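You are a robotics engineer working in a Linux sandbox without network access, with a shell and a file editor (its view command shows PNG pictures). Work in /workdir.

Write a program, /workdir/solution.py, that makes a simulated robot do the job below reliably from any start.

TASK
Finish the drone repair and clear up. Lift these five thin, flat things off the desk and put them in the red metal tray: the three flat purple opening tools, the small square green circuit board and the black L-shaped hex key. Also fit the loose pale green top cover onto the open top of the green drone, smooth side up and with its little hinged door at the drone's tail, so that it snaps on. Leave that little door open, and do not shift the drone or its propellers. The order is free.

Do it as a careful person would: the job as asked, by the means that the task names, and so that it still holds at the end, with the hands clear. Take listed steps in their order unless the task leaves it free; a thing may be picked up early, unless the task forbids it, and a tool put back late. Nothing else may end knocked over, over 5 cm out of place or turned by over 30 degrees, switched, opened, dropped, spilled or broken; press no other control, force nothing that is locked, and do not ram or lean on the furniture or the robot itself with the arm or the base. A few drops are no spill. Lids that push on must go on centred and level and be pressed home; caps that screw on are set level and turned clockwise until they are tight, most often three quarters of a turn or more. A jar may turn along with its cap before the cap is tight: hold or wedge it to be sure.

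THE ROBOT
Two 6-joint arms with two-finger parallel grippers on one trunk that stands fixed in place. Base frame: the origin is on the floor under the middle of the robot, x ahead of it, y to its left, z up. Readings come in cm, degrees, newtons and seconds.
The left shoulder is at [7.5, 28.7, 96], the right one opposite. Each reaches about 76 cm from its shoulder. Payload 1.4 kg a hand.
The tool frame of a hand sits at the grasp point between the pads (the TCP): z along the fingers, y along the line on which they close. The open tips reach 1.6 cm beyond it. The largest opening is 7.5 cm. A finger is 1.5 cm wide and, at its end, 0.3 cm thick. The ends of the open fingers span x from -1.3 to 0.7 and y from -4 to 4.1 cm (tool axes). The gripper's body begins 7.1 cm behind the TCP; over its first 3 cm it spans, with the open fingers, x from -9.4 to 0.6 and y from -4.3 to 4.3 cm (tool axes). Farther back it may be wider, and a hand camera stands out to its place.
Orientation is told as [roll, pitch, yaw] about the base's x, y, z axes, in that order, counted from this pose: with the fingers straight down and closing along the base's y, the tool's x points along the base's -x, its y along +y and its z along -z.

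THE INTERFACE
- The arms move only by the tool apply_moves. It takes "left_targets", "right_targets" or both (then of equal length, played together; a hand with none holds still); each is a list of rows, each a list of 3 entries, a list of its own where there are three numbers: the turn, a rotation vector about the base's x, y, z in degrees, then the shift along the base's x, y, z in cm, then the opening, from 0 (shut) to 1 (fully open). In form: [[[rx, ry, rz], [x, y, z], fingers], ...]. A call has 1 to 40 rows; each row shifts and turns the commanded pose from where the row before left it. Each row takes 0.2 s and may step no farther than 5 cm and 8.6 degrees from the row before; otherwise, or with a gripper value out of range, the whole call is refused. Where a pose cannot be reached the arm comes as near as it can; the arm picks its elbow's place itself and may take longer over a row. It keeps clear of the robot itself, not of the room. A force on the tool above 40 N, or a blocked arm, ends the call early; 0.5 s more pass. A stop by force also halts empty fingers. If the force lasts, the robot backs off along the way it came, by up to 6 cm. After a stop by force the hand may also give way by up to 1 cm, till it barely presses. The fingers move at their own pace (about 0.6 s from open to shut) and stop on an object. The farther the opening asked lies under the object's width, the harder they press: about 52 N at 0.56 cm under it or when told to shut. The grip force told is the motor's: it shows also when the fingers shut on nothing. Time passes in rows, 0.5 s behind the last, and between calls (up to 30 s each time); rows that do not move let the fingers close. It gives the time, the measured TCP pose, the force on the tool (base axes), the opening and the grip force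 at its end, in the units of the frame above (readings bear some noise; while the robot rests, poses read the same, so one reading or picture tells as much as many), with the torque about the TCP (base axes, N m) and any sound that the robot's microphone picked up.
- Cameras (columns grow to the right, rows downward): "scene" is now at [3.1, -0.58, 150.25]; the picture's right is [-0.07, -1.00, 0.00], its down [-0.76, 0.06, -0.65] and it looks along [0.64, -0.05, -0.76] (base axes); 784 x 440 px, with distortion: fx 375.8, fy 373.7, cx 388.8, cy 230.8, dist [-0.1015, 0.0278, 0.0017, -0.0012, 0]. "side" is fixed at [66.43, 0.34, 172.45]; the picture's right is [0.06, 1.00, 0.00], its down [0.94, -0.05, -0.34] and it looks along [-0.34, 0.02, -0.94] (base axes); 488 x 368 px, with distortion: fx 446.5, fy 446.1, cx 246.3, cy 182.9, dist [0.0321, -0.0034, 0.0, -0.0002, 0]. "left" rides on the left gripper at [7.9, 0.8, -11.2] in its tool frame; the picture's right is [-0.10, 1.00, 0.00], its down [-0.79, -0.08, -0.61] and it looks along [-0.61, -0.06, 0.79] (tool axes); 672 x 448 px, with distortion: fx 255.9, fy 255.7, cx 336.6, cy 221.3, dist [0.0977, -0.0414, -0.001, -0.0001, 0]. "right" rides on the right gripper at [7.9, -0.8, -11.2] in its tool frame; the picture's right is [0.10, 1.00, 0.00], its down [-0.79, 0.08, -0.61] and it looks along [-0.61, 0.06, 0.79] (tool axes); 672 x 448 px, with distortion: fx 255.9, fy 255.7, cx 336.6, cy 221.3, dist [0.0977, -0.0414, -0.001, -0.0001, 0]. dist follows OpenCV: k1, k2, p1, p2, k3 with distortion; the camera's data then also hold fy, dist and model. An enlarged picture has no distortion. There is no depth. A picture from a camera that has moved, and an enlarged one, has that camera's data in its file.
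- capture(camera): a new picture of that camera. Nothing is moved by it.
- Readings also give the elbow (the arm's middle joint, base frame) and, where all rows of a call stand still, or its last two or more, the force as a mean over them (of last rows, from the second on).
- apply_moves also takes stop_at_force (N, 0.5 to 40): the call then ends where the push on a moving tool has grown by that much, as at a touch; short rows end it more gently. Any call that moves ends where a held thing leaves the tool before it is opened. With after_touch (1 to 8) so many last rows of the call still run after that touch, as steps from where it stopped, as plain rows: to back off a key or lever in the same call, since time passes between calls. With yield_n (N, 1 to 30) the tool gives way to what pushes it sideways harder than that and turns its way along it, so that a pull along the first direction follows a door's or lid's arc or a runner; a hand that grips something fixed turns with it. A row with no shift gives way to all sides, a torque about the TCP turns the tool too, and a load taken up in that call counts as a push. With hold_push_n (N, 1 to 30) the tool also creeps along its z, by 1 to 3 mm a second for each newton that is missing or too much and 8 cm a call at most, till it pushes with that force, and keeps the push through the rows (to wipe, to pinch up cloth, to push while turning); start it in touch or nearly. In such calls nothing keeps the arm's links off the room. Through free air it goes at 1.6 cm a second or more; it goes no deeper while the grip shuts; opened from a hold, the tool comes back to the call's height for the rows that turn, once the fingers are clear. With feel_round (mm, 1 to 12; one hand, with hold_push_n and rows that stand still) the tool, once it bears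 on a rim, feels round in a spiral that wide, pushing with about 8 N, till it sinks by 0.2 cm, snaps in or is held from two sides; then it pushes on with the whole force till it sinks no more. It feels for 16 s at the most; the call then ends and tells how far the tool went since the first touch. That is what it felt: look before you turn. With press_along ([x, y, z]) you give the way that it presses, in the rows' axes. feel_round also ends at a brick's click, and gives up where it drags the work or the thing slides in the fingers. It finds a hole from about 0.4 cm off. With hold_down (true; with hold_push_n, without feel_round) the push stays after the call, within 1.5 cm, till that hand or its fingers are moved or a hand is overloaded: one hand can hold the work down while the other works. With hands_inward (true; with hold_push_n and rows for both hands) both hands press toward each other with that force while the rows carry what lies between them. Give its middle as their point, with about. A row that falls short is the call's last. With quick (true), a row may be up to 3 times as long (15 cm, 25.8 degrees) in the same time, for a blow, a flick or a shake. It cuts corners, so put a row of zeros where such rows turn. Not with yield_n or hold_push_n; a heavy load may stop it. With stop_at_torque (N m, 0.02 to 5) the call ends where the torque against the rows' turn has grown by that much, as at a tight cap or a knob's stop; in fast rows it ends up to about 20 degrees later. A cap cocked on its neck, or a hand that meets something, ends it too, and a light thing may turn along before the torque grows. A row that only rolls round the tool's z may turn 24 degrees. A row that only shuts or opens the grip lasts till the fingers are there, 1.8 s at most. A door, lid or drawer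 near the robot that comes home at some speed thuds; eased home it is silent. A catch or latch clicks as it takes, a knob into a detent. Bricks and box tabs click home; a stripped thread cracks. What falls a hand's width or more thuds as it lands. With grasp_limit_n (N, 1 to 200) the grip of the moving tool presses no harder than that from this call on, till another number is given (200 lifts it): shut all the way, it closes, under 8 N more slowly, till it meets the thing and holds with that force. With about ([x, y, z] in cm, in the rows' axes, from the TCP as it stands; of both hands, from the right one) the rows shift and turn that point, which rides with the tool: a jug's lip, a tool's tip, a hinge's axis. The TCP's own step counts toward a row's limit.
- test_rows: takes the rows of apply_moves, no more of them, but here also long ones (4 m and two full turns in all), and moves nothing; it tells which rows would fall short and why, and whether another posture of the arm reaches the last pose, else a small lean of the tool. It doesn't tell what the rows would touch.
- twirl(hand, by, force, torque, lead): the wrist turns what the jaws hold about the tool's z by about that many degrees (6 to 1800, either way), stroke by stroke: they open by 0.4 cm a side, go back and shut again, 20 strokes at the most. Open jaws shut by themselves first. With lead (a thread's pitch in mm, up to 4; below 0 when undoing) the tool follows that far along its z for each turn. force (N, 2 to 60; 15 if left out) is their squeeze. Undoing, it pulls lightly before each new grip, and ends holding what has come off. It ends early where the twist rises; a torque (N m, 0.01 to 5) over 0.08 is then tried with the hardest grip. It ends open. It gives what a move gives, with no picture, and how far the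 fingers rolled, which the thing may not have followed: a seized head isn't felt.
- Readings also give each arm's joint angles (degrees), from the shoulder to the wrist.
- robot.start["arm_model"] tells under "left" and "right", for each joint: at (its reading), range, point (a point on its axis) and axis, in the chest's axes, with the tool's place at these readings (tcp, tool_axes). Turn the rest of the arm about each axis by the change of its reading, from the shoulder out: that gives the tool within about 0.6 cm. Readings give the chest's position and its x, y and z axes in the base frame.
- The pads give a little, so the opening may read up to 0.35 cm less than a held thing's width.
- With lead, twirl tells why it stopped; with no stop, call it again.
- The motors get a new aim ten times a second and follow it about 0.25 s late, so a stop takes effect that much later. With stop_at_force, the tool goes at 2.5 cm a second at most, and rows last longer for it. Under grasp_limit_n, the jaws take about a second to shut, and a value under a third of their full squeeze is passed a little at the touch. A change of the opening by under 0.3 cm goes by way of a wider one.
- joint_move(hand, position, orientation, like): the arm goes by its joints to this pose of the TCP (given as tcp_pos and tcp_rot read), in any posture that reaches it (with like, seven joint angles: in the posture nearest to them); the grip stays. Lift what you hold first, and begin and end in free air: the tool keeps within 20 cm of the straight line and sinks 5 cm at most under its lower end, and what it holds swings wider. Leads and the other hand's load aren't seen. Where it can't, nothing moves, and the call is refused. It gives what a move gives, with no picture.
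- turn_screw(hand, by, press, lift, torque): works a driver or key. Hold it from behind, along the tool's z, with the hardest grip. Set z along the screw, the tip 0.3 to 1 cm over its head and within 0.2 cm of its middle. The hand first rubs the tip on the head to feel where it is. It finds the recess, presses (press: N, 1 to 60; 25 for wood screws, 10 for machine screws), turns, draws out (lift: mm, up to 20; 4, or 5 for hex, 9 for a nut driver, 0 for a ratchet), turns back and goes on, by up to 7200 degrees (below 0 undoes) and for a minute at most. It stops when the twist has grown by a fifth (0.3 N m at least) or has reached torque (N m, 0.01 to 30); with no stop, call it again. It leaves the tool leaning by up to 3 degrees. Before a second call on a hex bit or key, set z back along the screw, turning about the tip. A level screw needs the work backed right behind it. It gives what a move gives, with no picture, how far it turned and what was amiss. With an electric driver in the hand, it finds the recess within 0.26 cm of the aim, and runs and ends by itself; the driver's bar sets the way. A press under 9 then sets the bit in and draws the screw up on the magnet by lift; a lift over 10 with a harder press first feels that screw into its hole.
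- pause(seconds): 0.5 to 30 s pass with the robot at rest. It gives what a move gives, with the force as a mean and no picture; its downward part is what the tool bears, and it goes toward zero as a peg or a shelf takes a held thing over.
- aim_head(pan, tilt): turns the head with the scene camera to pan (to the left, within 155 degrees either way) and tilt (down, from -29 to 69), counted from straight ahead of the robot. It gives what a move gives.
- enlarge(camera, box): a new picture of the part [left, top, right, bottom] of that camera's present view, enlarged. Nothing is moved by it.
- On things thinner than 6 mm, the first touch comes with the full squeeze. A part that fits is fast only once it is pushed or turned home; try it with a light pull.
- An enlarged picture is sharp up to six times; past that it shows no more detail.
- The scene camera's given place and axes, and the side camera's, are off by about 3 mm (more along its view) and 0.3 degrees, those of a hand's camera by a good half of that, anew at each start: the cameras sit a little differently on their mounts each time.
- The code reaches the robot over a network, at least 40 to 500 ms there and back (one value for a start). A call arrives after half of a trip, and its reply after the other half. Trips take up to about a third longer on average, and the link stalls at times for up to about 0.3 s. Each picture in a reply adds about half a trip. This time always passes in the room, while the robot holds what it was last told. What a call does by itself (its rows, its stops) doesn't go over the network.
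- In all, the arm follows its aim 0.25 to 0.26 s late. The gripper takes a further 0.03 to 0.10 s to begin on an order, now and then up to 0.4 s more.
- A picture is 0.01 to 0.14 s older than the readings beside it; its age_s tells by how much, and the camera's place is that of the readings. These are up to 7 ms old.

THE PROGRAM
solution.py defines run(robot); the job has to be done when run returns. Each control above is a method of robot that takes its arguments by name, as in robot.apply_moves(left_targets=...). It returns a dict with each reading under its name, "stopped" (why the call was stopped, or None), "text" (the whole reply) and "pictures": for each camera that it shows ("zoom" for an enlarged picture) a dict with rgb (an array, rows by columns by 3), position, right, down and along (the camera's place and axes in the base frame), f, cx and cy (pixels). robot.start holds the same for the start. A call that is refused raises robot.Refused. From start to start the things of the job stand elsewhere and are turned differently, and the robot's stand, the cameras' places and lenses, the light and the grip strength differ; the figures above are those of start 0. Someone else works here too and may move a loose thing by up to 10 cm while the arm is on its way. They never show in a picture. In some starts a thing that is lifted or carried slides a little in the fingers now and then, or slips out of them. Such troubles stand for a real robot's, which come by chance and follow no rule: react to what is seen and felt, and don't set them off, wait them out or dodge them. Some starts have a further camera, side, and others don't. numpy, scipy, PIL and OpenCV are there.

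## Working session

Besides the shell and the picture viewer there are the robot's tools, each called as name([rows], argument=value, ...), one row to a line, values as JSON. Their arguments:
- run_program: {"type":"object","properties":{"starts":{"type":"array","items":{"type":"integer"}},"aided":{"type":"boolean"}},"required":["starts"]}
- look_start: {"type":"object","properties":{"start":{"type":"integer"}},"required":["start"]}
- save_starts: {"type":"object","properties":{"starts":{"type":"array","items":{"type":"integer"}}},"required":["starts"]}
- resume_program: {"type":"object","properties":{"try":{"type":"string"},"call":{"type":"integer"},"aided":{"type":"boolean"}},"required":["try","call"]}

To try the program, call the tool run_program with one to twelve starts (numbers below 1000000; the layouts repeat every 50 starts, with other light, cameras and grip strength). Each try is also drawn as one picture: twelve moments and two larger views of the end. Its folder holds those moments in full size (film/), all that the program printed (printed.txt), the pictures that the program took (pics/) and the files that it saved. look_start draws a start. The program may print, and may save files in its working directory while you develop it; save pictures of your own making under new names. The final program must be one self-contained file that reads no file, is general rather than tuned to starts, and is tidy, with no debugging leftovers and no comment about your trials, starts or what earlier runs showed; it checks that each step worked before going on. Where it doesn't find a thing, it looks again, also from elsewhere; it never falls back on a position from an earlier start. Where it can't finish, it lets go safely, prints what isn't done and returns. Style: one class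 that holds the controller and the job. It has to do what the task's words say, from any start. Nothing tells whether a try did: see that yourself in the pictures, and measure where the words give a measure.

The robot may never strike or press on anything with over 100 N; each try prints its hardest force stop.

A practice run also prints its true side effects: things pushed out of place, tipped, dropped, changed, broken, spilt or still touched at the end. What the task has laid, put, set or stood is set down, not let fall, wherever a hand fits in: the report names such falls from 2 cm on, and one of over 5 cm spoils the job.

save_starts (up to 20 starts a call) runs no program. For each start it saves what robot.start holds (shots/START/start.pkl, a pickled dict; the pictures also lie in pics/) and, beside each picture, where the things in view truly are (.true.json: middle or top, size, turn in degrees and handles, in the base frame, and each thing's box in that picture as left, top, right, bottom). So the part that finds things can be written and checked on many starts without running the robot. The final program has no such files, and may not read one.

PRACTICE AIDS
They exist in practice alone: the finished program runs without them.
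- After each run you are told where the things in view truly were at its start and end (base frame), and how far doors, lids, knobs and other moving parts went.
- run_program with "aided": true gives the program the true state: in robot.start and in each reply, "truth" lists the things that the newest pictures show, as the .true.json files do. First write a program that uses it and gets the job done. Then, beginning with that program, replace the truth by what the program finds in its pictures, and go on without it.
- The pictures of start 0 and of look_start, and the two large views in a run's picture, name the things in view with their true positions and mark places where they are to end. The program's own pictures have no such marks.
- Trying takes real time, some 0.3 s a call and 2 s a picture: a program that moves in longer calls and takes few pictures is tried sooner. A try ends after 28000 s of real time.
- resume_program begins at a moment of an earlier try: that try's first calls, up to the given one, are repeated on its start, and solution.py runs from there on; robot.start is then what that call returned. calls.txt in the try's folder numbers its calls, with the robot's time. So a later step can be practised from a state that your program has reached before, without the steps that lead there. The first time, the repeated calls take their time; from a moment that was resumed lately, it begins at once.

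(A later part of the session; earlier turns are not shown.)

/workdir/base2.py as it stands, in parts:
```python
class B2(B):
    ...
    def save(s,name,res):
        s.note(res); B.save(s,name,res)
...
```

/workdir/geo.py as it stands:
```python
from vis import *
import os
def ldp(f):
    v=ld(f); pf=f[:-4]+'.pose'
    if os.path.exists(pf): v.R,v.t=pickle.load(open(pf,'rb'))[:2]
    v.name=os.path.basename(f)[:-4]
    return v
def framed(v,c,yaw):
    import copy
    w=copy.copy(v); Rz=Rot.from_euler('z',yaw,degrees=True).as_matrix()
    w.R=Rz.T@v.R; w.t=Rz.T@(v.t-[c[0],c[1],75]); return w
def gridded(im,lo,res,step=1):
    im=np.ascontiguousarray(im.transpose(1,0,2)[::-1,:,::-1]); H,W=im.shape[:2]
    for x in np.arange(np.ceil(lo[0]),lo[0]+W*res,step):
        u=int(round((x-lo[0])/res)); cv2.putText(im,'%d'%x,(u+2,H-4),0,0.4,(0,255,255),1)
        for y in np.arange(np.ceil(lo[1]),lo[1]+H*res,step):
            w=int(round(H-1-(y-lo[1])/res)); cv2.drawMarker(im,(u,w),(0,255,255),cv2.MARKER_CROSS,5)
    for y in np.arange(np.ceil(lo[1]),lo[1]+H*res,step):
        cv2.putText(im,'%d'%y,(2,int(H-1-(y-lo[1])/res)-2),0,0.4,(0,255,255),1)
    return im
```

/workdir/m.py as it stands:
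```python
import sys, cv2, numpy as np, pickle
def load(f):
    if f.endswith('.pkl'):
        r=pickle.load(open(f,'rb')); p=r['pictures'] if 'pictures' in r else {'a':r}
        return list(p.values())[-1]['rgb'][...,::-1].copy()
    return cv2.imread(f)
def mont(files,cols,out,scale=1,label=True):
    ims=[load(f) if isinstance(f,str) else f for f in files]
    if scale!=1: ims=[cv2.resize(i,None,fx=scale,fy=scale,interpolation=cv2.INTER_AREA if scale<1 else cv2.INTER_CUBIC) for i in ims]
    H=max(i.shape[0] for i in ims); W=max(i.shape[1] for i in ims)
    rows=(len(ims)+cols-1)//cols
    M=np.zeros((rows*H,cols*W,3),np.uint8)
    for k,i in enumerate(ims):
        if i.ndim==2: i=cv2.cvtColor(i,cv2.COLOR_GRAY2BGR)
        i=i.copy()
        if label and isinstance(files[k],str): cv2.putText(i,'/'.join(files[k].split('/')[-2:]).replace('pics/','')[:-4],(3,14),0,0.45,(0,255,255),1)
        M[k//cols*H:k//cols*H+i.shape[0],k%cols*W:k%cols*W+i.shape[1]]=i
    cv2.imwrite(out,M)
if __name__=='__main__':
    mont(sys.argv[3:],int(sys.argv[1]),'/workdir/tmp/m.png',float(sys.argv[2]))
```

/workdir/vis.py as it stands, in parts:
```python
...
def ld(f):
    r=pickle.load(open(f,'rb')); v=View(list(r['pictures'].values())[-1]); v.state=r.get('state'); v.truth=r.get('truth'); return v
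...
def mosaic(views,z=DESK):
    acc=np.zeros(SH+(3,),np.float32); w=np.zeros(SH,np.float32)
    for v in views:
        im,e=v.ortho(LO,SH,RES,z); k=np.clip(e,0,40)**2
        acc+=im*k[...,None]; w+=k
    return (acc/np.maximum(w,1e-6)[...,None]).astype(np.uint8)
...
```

run_program(starts=[0,1,2,3,4,5,6,7,8,9,10,11], aided=true)

```text
start 0: the program ran to its end; ended at 17 s after 15 calls; force stops 0; side effects: none; picture: runs/006_start0/film.png
truly, at the start (base frame, cm): hex key middle [36.9, -18.6, 75.2], turned -87.0 degrees; red battery tray top [42.5, -1.9, 75.2], turned -105.0 degrees; wide opening wedge middle [43.7, -11.0, 75.2], turned 90.0 degrees; pry tool middle [58.0, -19.9, 75.2], turned 162.0 degrees; steel case opener middle [56.6, -10.1, 75.2], turned -7.0 degrees; spare motor board middle [36.9, -28.7, 75.1], turned -75.0 degrees; camera drone middle [48.0, 16.7, 77.0], turned -100.0 degrees; rear right second propeller blade middle [37.6, 5.7, 78.0], turned to -3.7 degrees (shut 0.0, open 360.0); rear right motor middle [38.5, 8.9, 77.4], turned to -0.1 degrees (shut 0.0, open 360.0); rear right first propeller blade middle [41.2, 8.4, 78.0], turned to 0.0 degrees (shut 0.0, open 360.0); rear right drone arm middle [40.0, 10.8, 76.5], turned to 0.0 degrees (shut 0.0, open 100.0); chipped propeller blade middle [39.2, 24.3, 78.1], turned to -0.0 degrees (shut 0.0, open 360.0); rear left first propeller blade middle [41.2, 24.2, 78.0], turned to 0.0 degrees (shut 0.0, open 360.0); red battery tray middle [42.5, -1.9, 76.7], turned -105.0 degrees; rear left motor middle [40.8, 26.9, 77.4], turned to 0.0 degrees (shut 0.0, open 360.0); rear left drone arm middle [41.8, 24.8, 76.5], turned to 0.0 degrees (shut 0.0,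 open 100.0)
truly, at the end (base frame, cm): hex key middle [36.9, -18.6, 75.2], turned -87.0 degrees; red battery tray top [42.5, -1.9, 75.2], turned -105.0 degrees; wide opening wedge middle [43.7, -11.0, 75.2], turned 90.0 degrees; pry tool middle [58.0, -19.9, 75.2], turned 162.0 degrees; steel case opener middle [56.6, -10.1, 75.2], turned -7.0 degrees; spare motor board middle [36.9, -28.7, 75.1], turned -75.0 degrees; camera drone middle [48.0, 16.7, 77.0], turned -100.0 degrees; rear left motor middle [40.8, 26.9, 77.4], turned to 0.0 degrees (shut 0.0, open 360.0); chipped propeller blade middle [39.2, 24.3, 78.1], turned to -0.0 degrees (shut 0.0, open 360.0); battery door middle [47.1, 37.3, 76.5], turned to 0.0 degrees (shut 75.0, open 0.0); rear left first propeller blade middle [41.2, 24.2, 78.0], turned to 0.0 degrees (shut 0.0, open 360.0); rear left drone arm middle [41.8, 24.8, 76.5], turned to 0.0 degrees (shut 0.0, open 100.0); drone top cover middle [47.4, 30.4, 75.6], turned 180.0 degrees; front left first propeller blade middle [52.0, 23.4, 80.0], turned to 0.0 degrees (shut 0.0, open 360.0); front left second propeller blade middle [51.7, 22.5, 80.2], turned to 0.0 degrees (shut 0.0, open 360.0)
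truly, parts that move: rear right second propeller blade turns from 0 (shut) to 360 (open) degrees: -3.7 at the start, -3.7 to -3.7 on the way, -3.7 at the end; rear right motor turns from 0 (shut) to 360 (open) degrees: -0.1 at the start, -0.1 to -0.1 on the way, -0.1 at the end; rear right first propeller blade turns from 0 (shut) to 360 (open) degrees: 0 at the start, 0 to 0 on the way, 0 at the end; rear right drone arm turns from 0 (shut) to 100 (open) degrees: 0 at the start, 0 to 0 on the way, 0 at the end; chipped propeller blade turns from 0 (shut) to 360 (open) degrees: -0 at the start, -0 to -0 on the way, -0 at the end; rear left first propeller blade turns from 0 (shut) to 360 (open) degrees: 0 at the start, 0 to 0 on the way, 0 at the end; rear left motor turns from 0 (shut) to 360 (open) degrees: 0 at the start, 0 to 0 on the way, 0 at the end; rear left drone arm turns from 0 (shut) to 100 (open) degrees: 0 at the start, 0 to 0 on the way, 0 at the end

start 1: the program ran to its end; ended at 8 s after 15 calls; force stops 0; side effects: none; picture: runs/006_start1/film.png
truly, at the start (base frame, cm): hex key middle [32.8, -14.0, 75.2], turned -81.0 degrees; red battery tray top [41.5, 2.1, 75.2], turned 90.0 degrees; wide opening wedge middle [38.7, -6.0, 75.2], turned 90.0 degrees; pry tool middle [50.7, -6.4, 75.2], turned 92.0 degrees; steel case opener middle [50.8, -18.3, 75.2], turned 100.0 degrees; spare motor board middle [43.9, -26.3, 75.1], turned -38.0 degrees; camera drone middle [44.0, 14.2, 77.1], turned 75.0 degrees; front left motor middle [37.8, 6.4, 79.7], turned to -0.1 degrees (shut 0.0, open 360.0); front left first propeller blade middle [39.5, 7.9, 80.2], turned to 0.6 degrees (shut 0.0, open 360.0); front left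 second propeller blade middle [39.8, 8.8, 80.4], turned to 1.0 degrees (shut 0.0, open 360.0); front left drone arm middle [38.6, 7.6, 78.3], turned to 0.0 degrees (shut 0.0, open 100.0); drone camera middle [37.7, 15.3, 77.2], turned to 0.0 degrees (shut 0.0, open -85.0); front right first propeller blade middle [39.2, 23.8, 80.1], turned to -1.0 degrees (shut 0.0, open 360.0); red battery tray middle [41.5, 2.1, 76.7], turned 90.0 degrees; front right motor middle [41.8, 23.7, 79.5], turned to 0.1 degrees (shut 0.0, open 360.0); front right drone arm middle [41.9, 22.2, 78.1], turned to 0.1 degrees (shut 0.0, open 100.0)
truly, at the end (base frame, cm): hex key middle [32.8, -14.0, 75.2], turned -81.0 degrees; red battery tray top [41.5, 2.1, 75.2], turned 90.0 degrees; wide opening wedge middle [38.7, -6.0, 75.2], turned 90.0 degrees; pry tool middle [50.7, -6.4, 75.2], turned 92.0 degrees; steel case opener middle [50.8, -18.3, 75.2], turned 100.0 degrees; spare motor board middle [43.9, -26.3, 75.1], turned -38.0 degrees; camera drone middle [44.0, 14.2, 77.1], turned 75.0 degrees; battery door middle [42.1, 42.3, 76.5], turned to 0.0 degrees (shut 75.0, open 0.0); drone top cover middle [42.4, 35.4, 75.6], turned 180.0 degrees; front right second propeller blade middle [41.9, 26.8, 80.0], turned to 1.1 degrees (shut 0.0, open 360.0); front right first propeller blade middle [39.2, 23.8, 80.1], turned to -1.0 degrees (shut 0.0, open 360.0); front right drone arm middle [41.9, 22.2, 78.1], turned to 0.1 degrees (shut 0.0, open 100.0); drone camera middle [37.7, 15.3, 77.2], turned to 0.0 degrees (shut 0.0, open -85.0)
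truly, parts that move: front left motor turns from 0 (shut) to 360 (open) degrees: -0.1 at the start, -0.1 to -0.1 on the way, -0.1 at the end; front left first propeller blade turns from 0 (shut) to 360 (open) degrees: 0.6 at the start, 0.6 to 0.6 on the way, 0.6 at the end; front left second propeller blade turns from 0 (shut) to 360 (open) degrees: 1 at the start, 1 to 1 on the way, 1 at the end; front left drone arm turns from 0 (shut) to 100 (open) degrees: 0 at the start, 0 to 0 on the way, 0 at the end; drone camera turns from 0 (shut) to -85 (open) degrees: 0 at the start, 0 to 0 on the way, 0 at the end; front right first propeller blade turns from 0 (shut) to 360 (open) degrees: -1 at the start, -1 to -1 on the way, -1 at the end; front right motor turns from 0 (shut) to 360 (open) degrees: 0.1 at the start, 0.1 to 0.1 on the way, 0.1 at the end; front right drone arm turns from 0 (shut) to 100 (open) degrees: 0.1 at the start, 0.1 to 0.1 on the way, 0.1 at the end

start 2: the program ran to its end; ended at 11 s after 15 calls; force stops 0; side effects: none; picture: runs/006_start2/film.png
truly, at the start (base frame, cm): hex key middle [41.0, -18.2, 75.2], turned 153.0 degrees; red battery tray top [50.3, -1.5, 75.2], turned -89.0 degrees; wide opening wedge middle [47.6, -10.4, 75.2], turned 95.0 degrees; pry tool middle [54.6, -27.9, 75.2], turned 162.0 degrees; steel case opener middle [51.1, -15.6, 75.2], turned -112.0 degrees; spare motor board middle [48.0, -41.0, 75.1], turned -29.0 degrees; camera drone middle [41.5, 13.5, 77.0], turned -96.0 degrees; rear right second propeller blade middle [32.0, 1.8, 78.0], turned to -0.0 degrees (shut 0.0, open 360.0); rear right motor middle [32.5, 5.1, 77.4], turned to 0.0 degrees (shut 0.0, open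 360.0); rear right first propeller blade middle [35.2, 4.7, 78.0], turned to 0.0 degrees (shut 0.0, open 360.0); rear right drone arm middle [33.9, 7.0, 76.5], turned to 0.0 degrees (shut 0.0, open 100.0); chipped propeller blade middle [32.2, 20.5, 78.1], turned to -0.0 degrees (shut 0.0, open 360.0); rear left first propeller blade middle [34.2, 20.5, 78.0], turned to 0.0 degrees (shut 0.0, open 360.0); front right motor middle [45.2, 4.5, 79.5], turned to 0.0 degrees (shut 0.0, open 360.0); front right second propeller blade middle [45.5, 1.3, 80.1], turned to -0.0 degrees (shut 0.0, open 360.0); front right drone arm middle [44.8, 5.9, 78.1], turned to 0.0 degrees (shut 0.0, open 100.0)
truly, at the end (base frame, cm): hex key middle [41.0, -18.2, 75.2], turned 153.0 degrees; red battery tray top [50.3, -1.5, 75.2], turned -89.0 degrees; wide opening wedge middle [47.6, -10.4, 75.2], turned 95.0 degrees; pry tool middle [54.6, -27.9, 75.2], turned 162.0 degrees; steel case opener middle [51.1, -15.6, 75.2], turned -112.0 degrees; spare motor board middle [48.0, -41.0, 75.1], turned -29.0 degrees; camera drone middle [41.5, 13.5, 77.0], turned -96.0 degrees; rear left motor middle [33.6, 23.2, 77.4], turned to 0.0 degrees (shut 0.0, open 360.0); chipped propeller blade middle [32.2, 20.5, 78.1], turned to -0.0 degrees (shut 0.0, open 360.0); rear left first propeller blade middle [34.2, 20.5, 78.0], turned to 0.0 degrees (shut 0.0, open 360.0); battery door middle [47.1, 37.3, 76.5], turned to 0.0 degrees (shut 75.0, open 0.0); rear left drone arm middle [34.7, 21.2, 76.5], turned to 0.0 degrees (shut 0.0, open 100.0); drone top cover middle [47.4, 30.4, 75.6], turned 180.0 degrees; front left first propeller blade middle [45.1, 20.4, 80.0], turned to 0.0 degrees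 (shut 0.0, open 360.0); front left second propeller blade middle [44.8, 19.5, 80.2], turned to 0.0 degrees (shut 0.0, open 360.0); front left drone arm middle [45.9, 20.8, 78.1], turned to 0.0 degrees (shut 0.0, open 100.0)
truly, parts that move: rear right second propeller blade turns from 0 (shut) to 360 (open) degrees: -0 at the start, -0 to -0 on the way, -0 at the end; rear right motor turns from 0 (shut) to 360 (open) degrees: 0 at the start, 0 to 0 on the way, 0 at the end; rear right first propeller blade turns from 0 (shut) to 360 (open) degrees: 0 at the start, 0 to 0 on the way, 0 at the end; rear right drone arm turns from 0 (shut) to 100 (open) degrees: 0 at the start, 0 to 0 on the way, 0 at the end; chipped propeller blade turns from 0 (shut) to 360 (open) degrees: -0 at the start, -0 to -0 on the way, -0 at the end; rear left first propeller blade turns from 0 (shut) to 360 (open) degrees: 0 at the start, 0 to 0 on the way, 0 at the end; front right motor turns from 0 (shut) to 360 (open) degrees: 0 at the start, 0 to 0 on the way, 0 at the end; front right second propeller blade turns from 0 (shut) to 360 (open) degrees: -0 at the start, -0 to -0 on the way, -0 at the end

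start 3: the program ran to its end; ended at 9 s after 15 calls; force stops 0; side effects: none; picture: runs/006_start3/film.png
truly, at the start (base frame, cm): hex key middle [35.1, -22.3, 75.2], turned 62.0 degrees; red battery tray top [41.5, -2.8, 75.2], turned 90.0 degrees; wide opening wedge middle [38.7, -11.0, 75.2], turned 90.0 degrees; pry tool middle [45.9, -13.9, 75.2], turned -85.0 degrees; steel case opener middle [48.7, -24.5, 75.2], turned -115.0 degrees; spare motor board middle [45.6, -31.7, 75.1], turned -141.0 degrees; camera drone middle [42.0, 10.8, 77.1], turned -106.0 degrees; rear right second propeller blade middle [30.6, 1.0, 78.2], turned to -0.2 degrees (shut 0.0, open 360.0); rear right motor middle [31.7, 4.1, 77.5], turned to 0.5 degrees (shut 0.0, open 360.0); rear right first propeller blade middle [34.3, 3.6, 78.1], turned to 4.3 degrees (shut 0.0, open 360.0); rear right drone arm middle [33.4, 5.8, 76.6], turned to 0.0 degrees (shut 0.0, open 100.0); chipped propeller blade middle [34.0, 19.4, 78.0], turned to -0.0 degrees (shut 0.0, open 360.0); rear left first propeller blade middle [36.0, 19.1, 77.9], turned to 0.2 degrees (shut 0.0, open 360.0); front right motor middle [44.1, 1.4, 79.7], turned to 0.1 degrees (shut 0.0, open 360.0); front right second propeller blade middle [43.8, -1.7, 80.3], turned to -0.3 degrees (shut 0.0, open 360.0); front right drone arm middle [43.9, 2.9, 78.3], turned to 0.0 degrees (shut 0.0, open 100.0)
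truly, at the end (base frame, cm): hex key middle [35.1, -22.3, 75.2], turned 62.0 degrees; red battery tray top [41.5, -2.8, 75.2], turned 90.0 degrees; wide opening wedge middle [38.7, -11.0, 75.2], turned 90.0 degrees; pry tool middle [45.9, -13.9, 75.2], turned -85.0 degrees; steel case opener middle [48.7, -24.5, 75.2], turned -115.0 degrees; spare motor board middle [45.6, -31.7, 75.1], turned -141.0 degrees; camera drone middle [42.0, 10.8, 77.1], turned -106.0 degrees; battery door middle [42.1, 37.3, 76.5], turned to 0.0 degrees (shut 75.0, open 0.0); drone top cover middle [42.4, 30.4, 75.6], turned 180.0 degrees; rear left motor middle [35.8, 21.8, 77.3], turned to 0.1 degrees (shut 0.0, open 360.0); chipped propeller blade middle [34.0, 19.4, 78.0], turned to -0.0 degrees (shut 0.0, open 360.0); rear left first propeller blade middle [36.0, 19.1, 77.9], turned to 0.2 degrees (shut 0.0, open 360.0); rear left drone arm middle [36.6, 19.6, 76.5], turned to 0.1 degrees (shut 0.0, open 100.0); front left first propeller blade middle [46.6, 17.1, 80.0], turned to 0.1 degrees (shut 0.0, open 360.0); front left second propeller blade middle [46.2, 16.2, 80.2], turned to 0.2 degrees (shut 0.0, open 360.0)
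truly, parts that move: rear right second propeller blade turns from 0 (shut) to 360 (open) degrees: -0.2 at the start, -0.2 to -0.2 on the way, -0.2 at the end; rear right motor turns from 0 (shut) to 360 (open) degrees: 0.5 at the start, 0.5 to 0.5 on the way, 0.5 at the end; rear right first propeller blade turns from 0 (shut) to 360 (open) degrees: 4.3 at the start, 4.3 to 4.3 on the way, 4.3 at the end; rear right drone arm turns from 0 (shut) to 100 (open) degrees: 0 at the start, 0 to 0 on the way, 0 at the end; chipped propeller blade turns from 0 (shut) to 360 (open) degrees: -0 at the start, -0 to -0 on the way, -0 at the end; rear left first propeller blade turns from 0 (shut) to 360 (open) degrees: 0.2 at the start, 0.2 to 0.2 on the way, 0.2 at the end; front right motor turns from 0 (shut) to 360 (open) degrees: 0.1 at the start, 0.1 to 0.1 on the way, 0.1 at the end; front right second propeller blade turns from 0 (shut) to 360 (open) degrees: -0.3 at the start, -0.3 to -0.3 on the way, -0.3 at the end

start 4: the program ran to its end; ended at 12 s after 15 calls; force stops 0; side effects: none; picture: runs/006_start4/film.png
truly, at the start (base frame, cm): hex key middle [41.4, -18.3, 75.2], turned -85.0 degrees; red battery tray top [53.0, -2.5, 75.2], turned -175.0 degrees; wide opening wedge middle [52.4, -17.3, 75.2], turned 93.0 degrees; pry tool middle [60.2, -15.3, 75.2], turned -173.0 degrees; steel case opener middle [57.1, -25.3, 75.2], turned 167.0 degrees; spare motor board middle [62.2, -26.8, 75.1], turned -162.0 degrees; camera drone middle [46.5, 14.0, 77.0], turned -82.0 degrees; chipped propeller blade middle [35.7, 18.7, 78.1], turned to -0.0 degrees (shut 0.0, open 360.0); rear left first propeller blade middle [37.7,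 19.2, 78.0], turned to 0.0 degrees (shut 0.0, open 360.0); rear left motor middle [36.5, 21.6, 77.4], turned to 0.0 degrees (shut 0.0, open 360.0); rear right motor middle [39.8, 3.8, 77.4], turned to 0.0 degrees (shut 0.0, open 360.0); rear left drone arm middle [38.0, 19.9, 76.5], turned to 0.0 degrees (shut 0.0, open 100.0); rear right drone arm middle [40.7, 6.0, 76.5], turned to 0.0 degrees (shut 0.0, open 100.0); rear right first propeller blade middle [42.4, 4.1, 78.0], turned to 0.0 degrees (shut 0.0, open 360.0); rear right second propeller blade middle [40.1, 0.4, 78.0], turned to -0.0 degrees (shut 0.0, open 360.0); front left second propeller blade middle [48.3, 20.7, 80.2], turned to 0.0 degrees (shut 0.0, open 360.0)
truly, at the end (base frame, cm): hex key middle [41.4, -18.3, 75.2], turned -85.0 degrees; red battery tray top [53.0, -2.5, 75.2], turned -175.0 degrees; wide opening wedge middle [52.4, -17.3, 75.2], turned 93.0 degrees; pry tool middle [60.2, -15.3, 75.2], turned -173.0 degrees; steel case opener middle [57.1, -25.3, 75.2], turned 167.0 degrees; spare motor board middle [62.2, -26.8, 75.1], turned -162.0 degrees; camera drone middle [46.5, 14.0, 77.0], turned -82.0 degrees; rear left motor middle [36.5, 21.6, 77.4], turned to 0.0 degrees (shut 0.0, open 360.0); chipped propeller blade middle [35.7, 18.7, 78.1], turned to -0.0 degrees (shut 0.0, open 360.0); rear left first propeller blade middle [37.7, 19.2, 78.0], turned to 0.0 degrees (shut 0.0, open 360.0); rear left drone arm middle [38.0, 19.9, 76.5], turned to 0.0 degrees (shut 0.0, open 100.0); battery door middle [52.1, 37.3, 76.5], turned to 0.0 degrees (shut 75.0, open 0.0); front left first propeller blade middle [48.2, 21.6, 80.0], turned to 0.0 degrees (shut 0.0, open 360.0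); front left second propeller blade middle [48.3, 20.7, 80.2], turned to 0.0 degrees (shut 0.0, open 360.0); drone top cover middle [52.4, 30.4, 75.6], turned 180.0 degrees; front left drone arm middle [48.9, 22.2, 78.1], turned to 0.0 degrees (shut 0.0, open 100.0)
truly, parts that move: chipped propeller blade turns from 0 (shut) to 360 (open) degrees: -0 at the start, -0 to -0 on the way, -0 at the end; rear left first propeller blade turns from 0 (shut) to 360 (open) degrees: 0 at the start, 0 to 0 on the way, 0 at the end; rear left motor turns from 0 (shut) to 360 (open) degrees: 0 at the start, 0 to 0 on the way, 0 at the end; rear right motor turns from 0 (shut) to 360 (open) degrees: 0 at the start, 0 to 0 on the way, 0 at the end; rear left drone arm turns from 0 (shut) to 100 (open) degrees: 0 at the start, 0 to 0 on the way, 0 at the end; rear right drone arm turns from 0 (shut) to 100 (open) degrees: 0 at the start, 0 to 0 on the way, 0 at the end; rear right first propeller blade turns from 0 (shut) to 360 (open) degrees: 0 at the start, 0 to 0 on the way, 0 at the end; rear right second propeller blade turns from 0 (shut) to 360 (open) degrees: -0 at the start, -0 to -0 on the way, -0 at the end

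start 5: the program ran to its end; ended at 9 s after 15 calls; force stops 0; side effects: none; picture: runs/006_start5/film.png
truly, at the start (base frame, cm): hex key middle [39.6, -20.1, 75.2], turned 5.0 degrees; red battery tray top [48.9, -2.3, 75.2], turned -129.0 degrees; wide opening wedge middle [44.6, -13.1, 75.2], turned 83.0 degrees; pry tool middle [50.5, -23.7, 75.2], turned -137.0 degrees; steel case opener middle [56.2, -15.6, 75.2], turned -165.0 degrees; spare motor board middle [56.6, -32.3, 75.1], turned -74.0 degrees; camera drone middle [44.1, 14.6, 77.0], turned -11.0 degrees; rear left motor middle [33.7, 7.6, 77.4], turned to 0.0 degrees (shut 0.0, open 360.0); chipped propeller blade middle [36.2, 6.0, 78.1], turned to -0.0 degrees (shut 0.0, open 360.0); rear left first propeller blade middle [36.4, 7.9, 78.0], turned to 0.0 degrees (shut 0.0, open 360.0); rear left drone arm middle [35.8, 8.5, 76.5], turned to 0.0 degrees (shut 0.0, open 100.0); front left first propeller blade middle [37.4, 18.7, 80.0], turned to 0.0 degrees (shut 0.0, open 360.0); front left second propeller blade middle [38.4, 18.5, 80.2], turned to 0.0 degrees (shut 0.0, open 360.0); front left motor middle [35.9, 20.3, 79.5], turned to -0.0 degrees (shut 0.0, open 360.0); front left drone arm middle [37.1, 19.6, 78.1], turned to 0.0 degrees (shut 0.0, open 100.0); drone camera middle [44.8, 21.0, 77.1], turned to 0.0 degrees (shut 0.0, open -85.0)
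truly, at the end (base frame, cm): hex key middle [39.6, -20.1, 75.2], turned 5.0 degrees; red battery tray top [48.9, -2.3, 75.2], turned -129.0 degrees; wide opening wedge middle [44.6, -13.1, 75.2], turned 83.0 degrees; pry tool middle [50.5, -23.7, 75.2], turned -137.0 degrees; steel case opener middle [56.2, -15.6, 75.2], turned -165.0 degrees; spare motor board middle [56.6, -32.3, 75.1], turned -74.0 degrees; camera drone middle [44.1, 14.6, 77.0], turned -11.0 degrees; front left motor middle [35.9, 20.3, 79.5], turned to -0.0 degrees (shut 0.0, open 360.0); battery door middle [47.1, 37.3, 76.5], turned to 0.0 degrees (shut 75.0, open 0.0); front left first propeller blade middle [37.4, 18.7, 80.0], turned to 0.0 degrees (shut 0.0, open 360.0); front left drone arm middle [37.1, 19.6, 78.1], turned to 0.0 degrees (shut 0.0, open 100.0); front left second propeller blade middle [38.4, 18.5, 80.2], turned to 0.0 degrees (shut 0.0, open 360.0); drone top cover middle [47.4, 30.4, 75.6], turned 180.0 degrees; drone camera middle [44.8, 21.0, 77.1], turned to 0.0 degrees (shut 0.0, open -85.0)
truly, parts that move: rear left motor turns from 0 (shut) to 360 (open) degrees: 0 at the start, 0 to 0 on the way, 0 at the end; chipped propeller blade turns from 0 (shut) to 360 (open) degrees: -0 at the start, -0 to -0 on the way, -0 at the end; rear left first propeller blade turns from 0 (shut) to 360 (open) degrees: 0 at the start, 0 to 0 on the way, 0 at the end; rear left drone arm turns from 0 (shut) to 100 (open) degrees: 0 at the start, 0 to 0 on the way, 0 at the end; front left first propeller blade turns from 0 (shut) to 360 (open) degrees: 0 at the start, 0 to 0 on the way, 0 at the end; front left second propeller blade turns from 0 (shut) to 360 (open) degrees: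 0 at the start, 0 to 0 on the way, 0 at the end; front left motor turns from 0 (shut) to 360 (open) degrees: -0 at the start, -0 to -0 on the way, -0 at the end; front left drone arm turns from 0 (shut) to 100 (open) degrees: 0 at the start, 0 to 0 on the way, 0 at the end

start 6: the program ran to its end; ended at 10 s after 15 calls; force stops 0; side effects: none; picture: runs/006_start6/film.png
truly, at the start (base frame, cm): hex key middle [44.2, -21.0, 75.2], turned -107.0 degrees; red battery tray top [53.8, 3.7, 75.2], turned -84.0 degrees; wide opening wedge middle [44.8, -9.9, 75.2], turned -2.0 degrees; pry tool middle [56.9, -19.0, 75.2], turned 83.0 degrees; steel case opener middle [61.7, -7.3, 75.2], turned 0.0 degrees; spare motor board middle [51.4, -11.4, 75.1], turned -157.0 degrees; camera drone middle [52.3, 18.7, 77.0], turned 145.0 degrees; front right second propeller blade middle [39.7, 21.0, 80.1], turned to -0.0 degrees (shut 0.0, open 360.0); front right first propeller blade middle [41.7, 17.3, 80.1], turned to -0.0 degrees (shut 0.0, open 360.0); front right motor middle [42.6, 19.7, 79.5], turned to 0.0 degrees (shut 0.0, open 360.0); front right drone arm middle [44.1, 19.4, 78.1], turned to 0.0 degrees (shut 0.0, open 100.0); drone camera middle [49.1, 13.1, 77.1], turned to 0.0 degrees (shut 0.0, open -85.0); rear right first propeller blade middle [47.6, 28.4, 78.0], turned to 0.0 degrees (shut 0.0, open 360.0); rear right second propeller blade middle [46.5, 32.6, 78.0], turned to -0.0 degrees (shut 0.0, open 360.0); front left second propeller blade middle [56.0, 12.9, 80.2], turned to 0.0 degrees (shut 0.0, open 360.0); rear right motor middle [49.2, 30.6, 77.4], turned to 0.0 degrees (shut 0.0, open 360.0)
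truly, at the end (base frame, cm): hex key middle [44.2, -21.0, 75.2], turned -107.0 degrees; red battery tray top [53.8, 3.7, 75.2], turned -84.0 degrees; wide opening wedge middle [44.8, -9.9, 75.2], turned -2.0 degrees; pry tool middle [56.9, -19.0, 75.2], turned 83.0 degrees; steel case opener middle [61.7, -7.3, 75.2], turned 0.0 degrees; spare motor board middle [51.4, -11.4, 75.1], turned -157.0 degrees; camera drone middle [52.3, 18.7, 77.0], turned 145.0 degrees; rear right second propeller blade middle [46.5, 32.6, 78.0], turned to -0.0 degrees (shut 0.0, open 360.0); front right second propeller blade middle [39.7, 21.0, 80.1], turned to -0.0 degrees (shut 0.0, open 360.0); rear right first propeller blade middle [47.6, 28.4, 78.0], turned to 0.0 degrees (shut 0.0, open 360.0); battery door middle [52.1, 42.3, 76.5], turned to 0.0 degrees (shut 75.0, open 0.0); rear right motor middle [49.2, 30.6, 77.4], turned to 0.0 degrees (shut 0.0, open 360.0); screw of the front right second propeller blade middle [41.9, 19.5, 80.2], turned 142.0 degrees; screw of the front right first propeller blade middle [42.8, 19.6, 80.2], turned 142.0 degrees; front right motor middle [42.6, 19.7, 79.5], turned to 0.0 degrees (shut 0.0, open 360.0); front right first propeller blade middle [41.7, 17.3, 80.1], turned to -0.0 degrees (shut 0.0, open 360.0)
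truly, parts that move: front right second propeller blade turns from 0 (shut) to 360 (open) degrees: -0 at the start, -0 to -0 on the way, -0 at the end; front right first propeller blade turns from 0 (shut) to 360 (open) degrees: -0 at the start, -0 to -0 on the way, -0 at the end; front right motor turns from 0 (shut) to 360 (open) degrees: 0 at the start, 0 to 0 on the way, 0 at the end; front right drone arm turns from 0 (shut) to 100 (open) degrees: 0 at the start, 0 to 0 on the way, 0 at the end; drone camera turns from 0 (shut) to -85 (open) degrees: 0 at the start, 0 to 0 on the way, 0 at the end; rear right first propeller blade turns from 0 (shut) to 360 (open) degrees: 0 at the start, 0 to 0 on the way, 0 at the end; rear right second propeller blade turns from 0 (shut) to 360 (open) degrees: -0 at the start, -0 to -0 on the way, -0 at the end; front left second propeller blade turns from 0 (shut) to 360 (open) degrees: 0 at the start, 0 to 0 on the way, 0 at the end

start 7: the program ran to its end; ended at 8 s after 15 calls; force stops 0; side effects: none; picture: runs/006_start7/film.png
truly, at the start (base frame, cm): hex key middle [39.0, -21.7, 75.2], turned 87.0 degrees; red battery tray top [50.4, -3.1, 75.2], turned 102.0 degrees; wide opening wedge middle [54.5, -14.5, 75.2], turned -56.0 degrees; pry tool middle [54.1, -25.5, 75.2], turned -10.0 degrees; steel case opener middle [46.3, -17.0, 75.2], turned -173.0 degrees; spare motor board middle [48.5, -39.0, 75.1], turned 131.0 degrees; camera drone middle [42.8, 13.1, 77.0], turned 107.0 degrees; front left motor middle [41.7, 3.2, 79.5], turned to -0.0 degrees (shut 0.0, open 360.0); front left second propeller blade middle [42.1, 6.2, 80.2], turned to 0.0 degrees (shut 0.0, open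 360.0); front left first propeller blade middle [42.3, 5.3, 80.0], turned to 0.0 degrees (shut 0.0, open 360.0); drone camera middle [36.8, 10.6, 77.1], turned to 0.0 degrees (shut 0.0, open -85.0); front left drone arm middle [41.7, 4.6, 78.1], turned to 0.0 degrees (shut 0.0, open 100.0); front right first propeller blade middle [33.6, 18.5, 80.1], turned to -0.0 degrees (shut 0.0, open 360.0); front right motor middle [35.8, 19.8, 79.5], turned to 0.0 degrees (shut 0.0, open 360.0); front right drone arm middle [36.8, 18.7, 78.1], turned to 0.0 degrees (shut 0.0, open 100.0); front right second propeller blade middle [34.3, 22.6, 80.1], turned to -0.0 degrees (shut 0.0, open 360.0)
truly, at the end (base frame, cm): hex key middle [39.0, -21.7, 75.2], turned 87.0 degrees; red battery tray top [50.4, -3.1, 75.2], turned 102.0 degrees; wide opening wedge middle [54.5, -14.5, 75.2], turned -56.0 degrees; pry tool middle [54.1, -25.5, 75.2], turned -10.0 degrees; steel case opener middle [46.3, -17.0, 75.2], turned -173.0 degrees; spare motor board middle [48.5, -39.0, 75.1], turned 131.0 degrees; camera drone middle [42.8, 13.1, 77.0], turned 107.0 degrees; front right second propeller blade middle [34.3, 22.6, 80.1], turned to -0.0 degrees (shut 0.0, open 360.0); battery door middle [47.1, 37.3, 76.5], turned to 0.0 degrees (shut 75.0, open 0.0); front right first propeller blade middle [33.6, 18.5, 80.1], turned to -0.0 degrees (shut 0.0, open 360.0); front right motor middle [35.8, 19.8, 79.5], turned to 0.0 degrees (shut 0.0, open 360.0); front right drone arm middle [36.8, 18.7, 78.1], turned to 0.0 degrees (shut 0.0, open 100.0); rear right second propeller blade middle [46.9, 27.5, 78.0], turned to -0.0 degrees (shut 0.0, open 360.0); drone top cover middle [47.4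, 30.4, 75.6], turned 180.0 degrees; rear right first propeller blade middle [45.1, 23.6, 78.0], turned to 0.0 degrees (shut 0.0, open 360.0); rear right motor middle [47.7, 24.3, 77.4], turned to 0.0 degrees (shut 0.0, open 360.0)
truly, parts that move: front left motor turns from 0 (shut) to 360 (open) degrees: -0 at the start, -0 to -0 on the way, -0 at the end; front left second propeller blade turns from 0 (shut) to 360 (open) degrees: 0 at the start, 0 to 0 on the way, 0 at the end; front left first propeller blade turns from 0 (shut) to 360 (open) degrees: 0 at the start, 0 to 0 on the way, 0 at the end; drone camera turns from 0 (shut) to -85 (open) degrees: 0 at the start, 0 to 0 on the way, 0 at the end; front left drone arm turns from 0 (shut) to 100 (open) degrees: 0 at the start, 0 to 0 on the way, 0 at the end; front right first propeller blade turns from 0 (shut) to 360 (open) degrees: -0 at the start, -0 to -0 on the way, -0 at the end; front right motor turns from 0 (shut) to 360 (open) degrees: 0 at the start, 0 to 0 on the way, 0 at the end; front right drone arm turns from 0 (shut) to 100 (open) degrees: 0 at the start, 0 to 0 on the way, 0 at the end

start 8: the program ran to its end; ended at 16 s after 15 calls; force stops 0; side effects: none; picture: runs/006_start8/film.png
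truly, at the start (base frame, cm): hex key middle [38.6, -29.5, 75.2], turned -158.0 degrees; red battery tray top [49.1, -8.5, 75.2], turned -95.0 degrees; wide opening wedge middle [54.5, -24.1, 75.2], turned 155.0 degrees; pry tool middle [39.9, -9.2, 75.2], turned -2.0 degrees; steel case opener middle [43.8, -36.1, 75.2], turned 61.0 degrees; spare motor board middle [43.1, -44.9, 75.1], turned 11.0 degrees; camera drone middle [44.7, 9.9, 77.0], turned 162.0 degrees; front right second propeller blade middle [32.0, 8.5, 80.1], turned to -0.0 degrees (shut 0.0, open 360.0); front right first propeller blade middle [35.0, 5.6, 80.1], turned to -0.0 degrees (shut 0.0, open 360.0); front right motor middle [35.2, 8.1, 79.5], turned to 0.0 degrees (shut 0.0, open 360.0); front right drone arm middle [36.6, 8.2, 78.1], turned to 0.0 degrees (shut 0.0, open 100.0); drone camera middle [43.2, 3.6, 77.1], turned to 0.0 degrees (shut 0.0, open -85.0); rear right first propeller blade middle [37.5, 17.9, 78.0], turned to 0.0 degrees (shut 0.0, open 360.0); rear right second propeller blade middle [35.2, 21.6, 78.0], turned to -0.0 degrees (shut 0.0, open 360.0); front left second propeller blade middle [49.9, 5.4, 80.2], turned to 0.0 degrees (shut 0.0, open 360.0); rear right motor middle [38.4, 20.4, 77.4], turned to 0.0 degrees (shut 0.0, open 360.0)
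truly, at the end (base frame, cm): hex key middle [38.6, -29.5, 75.2], turned -158.0 degrees; red battery tray top [49.1, -8.5, 75.2], turned -95.0 degrees; wide opening wedge middle [54.5, -24.1, 75.2], turned 155.0 degrees; pry tool middle [39.9, -9.2, 75.2], turned -2.0 degrees; steel case opener middle [43.8, -36.1, 75.2], turned 61.0 degrees; spare motor board middle [43.1, -44.9, 75.1], turned 11.0 degrees; camera drone middle [44.7, 9.9, 77.0], turned 162.0 degrees; rear right second propeller blade middle [35.2, 21.6, 78.0], turned to -0.0 degrees (shut 0.0, open 360.0); battery door middle [47.1, 32.3, 76.5], turned to 0.0 degrees (shut 75.0, open 0.0); rear right motor middle [38.4, 20.4, 77.4], turned to 0.0 degrees (shut 0.0, open 360.0); rear right first propeller blade middle [37.5, 17.9, 78.0], turned to 0.0 degrees (shut 0.0, open 360.0); rear right drone arm middle [40.0, 18.6, 76.5], turned to 0.0 degrees (shut 0.0, open 100.0); drone top cover middle [47.4, 25.4, 75.6], turned 180.0 degrees; front right second propeller blade middle [32.0, 8.5, 80.1], turned to -0.0 degrees (shut 0.0, open 360.0)
truly, parts that move: front right second propeller blade turns from 0 (shut) to 360 (open) degrees: -0 at the start, -0 to -0 on the way, -0 at the end; front right first propeller blade turns from 0 (shut) to 360 (open) degrees: -0 at the start, -0 to -0 on the way, -0 at the end; front right motor turns from 0 (shut) to 360 (open) degrees: 0 at the start, 0 to 0 on the way, 0 at the end; front right drone arm turns from 0 (shut) to 100 (open) degrees: 0 at the start, 0 to 0 on the way, 0 at the end; drone camera turns from 0 (shut) to -85 (open) degrees: 0 at the start, 0 to 0 on the way, 0 at the end; rear right first propeller blade turns from 0 (shut)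 to 360 (open) degrees: 0 at the start, 0 to 0 on the way, 0 at the end; rear right second propeller blade turns from 0 (shut) to 360 (open) degrees: -0 at the start, -0 to -0 on the way, -0 at the end; front left second propeller blade turns from 0 (shut) to 360 (open) degrees: 0 at the start, 0 to 0 on the way, 0 at the end

start 9: the program ran to its end; ended at 9 s after 15 calls; force stops 0; side effects: none; picture: runs/006_start9/film.png
truly, at the start (base frame, cm): hex key middle [48.1, -25.0, 75.2], turned -176.0 degrees; red battery tray top [55.2, -0.5, 75.2], turned 84.0 degrees; wide opening wedge middle [56.7, -11.6, 75.2], turned 68.0 degrees; pry tool middle [43.5, -16.9, 75.2], turned -91.0 degrees; steel case opener middle [58.0, -21.2, 75.2], turned -62.0 degrees; spare motor board middle [47.3, -38.4, 75.1], turned -80.0 degrees; camera drone middle [50.1, 15.1, 77.0], turned -166.0 degrees; front right second propeller blade middle [40.1, 7.2, 80.1], turned to -0.0 degrees (shut 0.0, open 360.0); front right motor middle [42.9, 8.5, 79.5], turned to 0.0 degrees (shut 0.0, open 360.0); front right first propeller blade middle [44.1, 6.2, 80.1], turned to -0.0 degrees (shut 0.0, open 360.0); rear right second propeller blade middle [35.9, 20.0, 78.0], turned to -0.0 degrees (shut 0.0, open 360.0); rear right first propeller blade middle [39.7, 18.0, 78.0], turned to 0.0 degrees (shut 0.0, open 360.0); front right drone arm middle [44.1, 9.4, 78.1], turned to 0.0 degrees (shut 0.0, open 100.0); rear right motor middle [39.1, 20.6, 77.4], turned to 0.0 degrees (shut 0.0, open 360.0); rear right drone arm middle [41.5, 20.0, 76.5], turned to 0.0 degrees (shut 0.0, open 100.0); drone camera middle [52.1, 8.9, 77.1], turned to 0.0 degrees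 (shut 0.0, open -85.0)
truly, at the end (base frame, cm): hex key middle [48.1, -25.0, 75.2], turned -176.0 degrees; red battery tray top [55.2, -0.5, 75.2], turned 84.0 degrees; wide opening wedge middle [56.7, -11.6, 75.2], turned 68.0 degrees; pry tool middle [43.5, -16.9, 75.2], turned -91.0 degrees; steel case opener middle [58.0, -21.2, 75.2], turned -62.0 degrees; spare motor board middle [47.3, -38.4, 75.1], turned -80.0 degrees; camera drone middle [50.1, 15.1, 77.0], turned -166.0 degrees; rear right second propeller blade middle [35.9, 20.0, 78.0], turned to -0.0 degrees (shut 0.0, open 360.0); rear right motor middle [39.1, 20.6, 77.4], turned to 0.0 degrees (shut 0.0, open 360.0); battery door middle [52.1, 37.3, 76.5], turned to 0.0 degrees (shut 75.0, open 0.0); rear right first propeller blade middle [39.7, 18.0, 78.0], turned to 0.0 degrees (shut 0.0, open 360.0); rear right drone arm middle [41.5, 20.0, 76.5], turned to 0.0 degrees (shut 0.0, open 100.0); drone top cover middle [52.4, 30.4, 75.6], turned 180.0 degrees; chipped propeller blade middle [53.5, 26.3, 78.1], turned to -0.0 degrees (shut 0.0, open 360.0)
truly, parts that move: front right second propeller blade turns from 0 (shut) to 360 (open) degrees: -0 at the start, -0 to -0 on the way, -0 at the end; front right motor turns from 0 (shut) to 360 (open) degrees: 0 at the start, 0 to 0 on the way, 0 at the end; front right first propeller blade turns from 0 (shut) to 360 (open) degrees: -0 at the start, -0 to -0 on the way, -0 at the end; rear right second propeller blade turns from 0 (shut) to 360 (open) degrees: -0 at the start, -0 to -0 on the way, -0 at the end; rear right first propeller blade turns from 0 (shut) to 360 (open) degrees: 0 at the start, 0 to 0 on the way, 0 at the end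; front right drone arm turns from 0 (shut) to 100 (open) degrees: 0 at the start, 0 to 0 on the way, 0 at the end; rear right motor turns from 0 (shut) to 360 (open) degrees: 0 at the start, 0 to 0 on the way, 0 at the end; rear right drone arm turns from 0 (shut) to 100 (open) degrees: 0 at the start, 0 to 0 on the way, 0 at the end

start 10: the program ran to its end; ended at 9 s after 15 calls; force stops 0; side effects: none; picture: runs/006_start10/film.png
truly, at the start (base frame, cm): hex key middle [31.7, -8.8, 75.2], turned 85.0 degrees; red battery tray top [42.6, 1.5, 75.2], turned -77.0 degrees; wide opening wedge middle [38.7, -6.0, 75.2], turned 90.0 degrees; pry tool middle [41.0, -10.6, 75.2], turned 98.0 degrees; steel case opener middle [49.1, -17.2, 75.2], turned -85.0 degrees; spare motor board middle [35.5, -24.7, 75.1], turned -38.0 degrees; camera drone middle [44.4, 19.5, 77.0], turned 8.0 degrees; front left first propeller blade middle [36.8, 21.3, 80.0], turned to 0.0 degrees (shut 0.0, open 360.0); front left second propeller blade middle [37.8, 21.3, 80.2], turned to 0.0 degrees (shut 0.0, open 360.0); front left motor middle [34.9, 22.2, 79.5], turned to -0.0 degrees (shut 0.0, open 360.0); front left drone arm middle [36.3, 22.0, 78.1], turned to 0.1 degrees (shut 0.0, open 100.0); rear left motor middle [36.9, 9.5, 77.4], turned to -0.1 degrees (shut 0.0, open 360.0); rear left first propeller blade middle [39.3, 10.7, 78.0], turned to -0.2 degrees (shut 0.0, open 360.0); chipped propeller blade middle [39.8, 8.8, 78.1], turned to -0.0 degrees (shut 0.0, open 360.0); rear left drone arm middle [38.6, 11.1, 76.5], turned to 0.0 degrees (shut 0.0, open 100.0); drone camera middle [43.0, 25.8, 77.1], turned to 0.0 degrees (shut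 0.0, open -85.0)
truly, at the end (base frame, cm): hex key middle [31.7, -8.8, 75.2], turned 85.0 degrees; red battery tray top [42.6, 1.5, 75.2], turned -77.0 degrees; wide opening wedge middle [38.7, -6.0, 75.2], turned 90.0 degrees; pry tool middle [41.0, -10.6, 75.2], turned 98.0 degrees; steel case opener middle [49.1, -17.2, 75.2], turned -85.0 degrees; spare motor board middle [35.5, -24.7, 75.1], turned -38.0 degrees; camera drone middle [44.4, 19.5, 77.0], turned 8.0 degrees; battery door middle [42.1, 42.3, 76.5], turned to 0.0 degrees (shut 75.0, open 0.0); drone top cover middle [42.4, 35.4, 75.6], turned 180.0 degrees; front left motor middle [34.9, 22.2, 79.5], turned to -0.0 degrees (shut 0.0, open 360.0); front left first propeller blade middle [36.8, 21.3, 80.0], turned to 0.0 degrees (shut 0.0, open 360.0); front left second propeller blade middle [37.8, 21.3, 80.2], turned to 0.0 degrees (shut 0.0, open 360.0); front left drone arm middle [36.3, 22.0, 78.1], turned to 0.1 degrees (shut 0.0, open 100.0); drone camera middle [43.0, 25.8, 77.1], turned to 0.0 degrees (shut 0.0, open -85.0); front right first propeller blade middle [51.3, 27.6, 80.1], turned to 0.0 degrees (shut 0.0, open 360.0); front right motor middle [52.3, 25.2, 79.5], turned to 0.1 degrees (shut 0.0, open 360.0)
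truly, parts that move: front left first propeller blade turns from 0 (shut) to 360 (open) degrees: 0 at the start, 0 to 0 on the way, 0 at the end; front left second propeller blade turns from 0 (shut) to 360 (open) degrees: 0 at the start, 0 to 0 on the way, 0 at the end; front left motor turns from 0 (shut) to 360 (open) degrees: -0 at the start, -0 to -0 on the way, -0 at the end; front left drone arm turns from 0 (shut) to 100 (open) degrees: 0.1 at the start, 0.1 to 0.1 on the way, 0.1 at the end; rear left motor turns from 0 (shut) to 360 (open) degrees: -0.1 at the start, -0.1 to -0.1 on the way, -0.1 at the end; rear left first propeller blade turns from 0 (shut) to 360 (open) degrees: -0.2 at the start, -0.2 to -0.2 on the way, -0.2 at the end; chipped propeller blade turns from 0 (shut) to 360 (open) degrees: -0 at the start, -0 to -0 on the way, -0 at the end; rear left drone arm turns from 0 (shut) to 100 (open) degrees: 0 at the start, 0 to 0 on the way, 0 at the end

start 11: the program ran to its end; ended at 9 s after 15 calls; force stops 0; side effects: none; picture: runs/006_start11/film.png
truly, at the start (base frame, cm): hex key middle [46.6, -29.1, 75.2], turned -172.0 degrees; red battery tray top [52.9, -7.7, 75.2], turned -64.0 degrees; wide opening wedge middle [51.9, -17.3, 75.2], turned 86.0 degrees; pry tool middle [60.7, -20.9, 75.2], turned -71.0 degrees; steel case opener middle [60.9, -27.6, 75.2], turned 154.0 degrees; spare motor board middle [50.7, -33.9, 75.1], turned 91.0 degrees; camera drone middle [47.7, 8.3, 77.0], turned -101.0 degrees; rear right motor middle [38.1, 0.6, 77.4], turned to 0.0 degrees (shut 0.0, open 360.0); rear right second propeller blade middle [37.4, -2.6, 78.0], turned to -0.0 degrees (shut 0.0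, open 360.0); rear right first propeller blade middle [40.8, 0.1, 78.0], turned to 0.0 degrees (shut 0.0, open 360.0); rear right drone arm middle [39.7, 2.5, 76.5], turned to 0.0 degrees (shut 0.0, open 100.0); chipped propeller blade middle [39.0, 16.0, 78.1], turned to -0.0 degrees (shut 0.0, open 360.0); rear left first propeller blade middle [41.0, 15.9, 78.0], turned to 0.0 degrees (shut 0.0, open 360.0); rear left motor middle [40.6, 18.6, 77.4], turned to 0.0 degrees (shut 0.0, open 360.0); rear left drone arm middle [41.6, 16.5, 76.5], turned to 0.0 degrees (shut 0.0, open 100.0); front right motor middle [50.7, -1.0, 79.5], turned to 0.0 degrees (shut 0.0, open 360.0)
truly, at the end (base frame, cm): hex key middle [46.6, -29.1, 75.2], turned -172.0 degrees; red battery tray top [52.9, -7.7, 75.2], turned -64.0 degrees; wide opening wedge middle [51.9, -17.3, 75.2], turned 86.0 degrees; pry tool middle [60.7, -20.9, 75.2], turned -71.0 degrees; steel case opener middle [60.9, -27.6, 75.2], turned 154.0 degrees; spare motor board middle [50.7, -33.9, 75.1], turned 91.0 degrees; camera drone middle [47.7, 8.3, 77.0], turned -101.0 degrees; rear left motor middle [40.6, 18.6, 77.4], turned to 0.0 degrees (shut 0.0, open 360.0); battery door middle [52.1, 32.3, 76.5], turned to 0.0 degrees (shut 75.0, open 0.0); chipped propeller blade middle [39.0, 16.0, 78.1], turned to -0.0 degrees (shut 0.0, open 360.0); rear left first propeller blade middle [41.0, 15.9, 78.0], turned to 0.0 degrees (shut 0.0, open 360.0); rear left drone arm middle [41.6, 16.5, 76.5], turned to 0.0 degrees (shut 0.0, open 100.0)
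truly, parts that move: rear right motor turns from 0 (shut) to 360 (open) degrees: 0 at the start, 0 to 0 on the way, 0 at the end; rear right second propeller blade turns from 0 (shut) to 360 (open) degrees: -0 at the start, -0 to -0 on the way, -0 at the end; rear right first propeller blade turns from 0 (shut) to 360 (open) degrees: 0 at the start, 0 to 0 on the way, 0 at the end; rear right drone arm turns from 0 (shut) to 100 (open) degrees: 0 at the start, 0 to 0 on the way, 0 at the end; chipped propeller blade turns from 0 (shut) to 360 (open) degrees: -0 at the start, -0 to -0 on the way, -0 at the end; rear left first propeller blade turns from 0 (shut) to 360 (open) degrees: 0 at the start, 0 to 0 on the way, 0 at the end; rear left motor turns from 0 (shut) to 360 (open) degrees: 0 at the start, 0 to 0 on the way, 0 at the end; rear left drone arm turns from 0 (shut) to 100 (open) degrees: 0 at the start, 0 to 0 on the way, 0 at the end
```

```bash
cd /workdir
python3 - <<'E'
from geo import *
from m import mont
ims=[]
for s in range(12):
    d=f'runs/006_start{s}/'
    vs=[ld(f) for f in sorted(glob.glob(d+'map_*.pkl'))]
    M=mosaic(vs); np.save(d+'M.npy',M); ims.append(np.ascontiguousarray(M[::-1,::-1,::-1]))
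    if s<3: print([round(v.K[0,0]) for v in vs],[v.rgb.shape for v in vs][:2])
mont(ims,3,'tmp/m.png',0.3)
E
```

```text
[1634, 1673, 1676, 1640, 1910, 1965, 1967, 1914] [(443, 784, 3), (443, 784, 3)]
[1633, 1673, 1678, 1638, 1924, 1959, 1961, 1909] [(443, 784, 3), (443, 784, 3)]
[1646, 1671, 1660, 1636, 1911, 1944, 1948, 1916] [(443, 784, 3), (443, 784, 3)]
```

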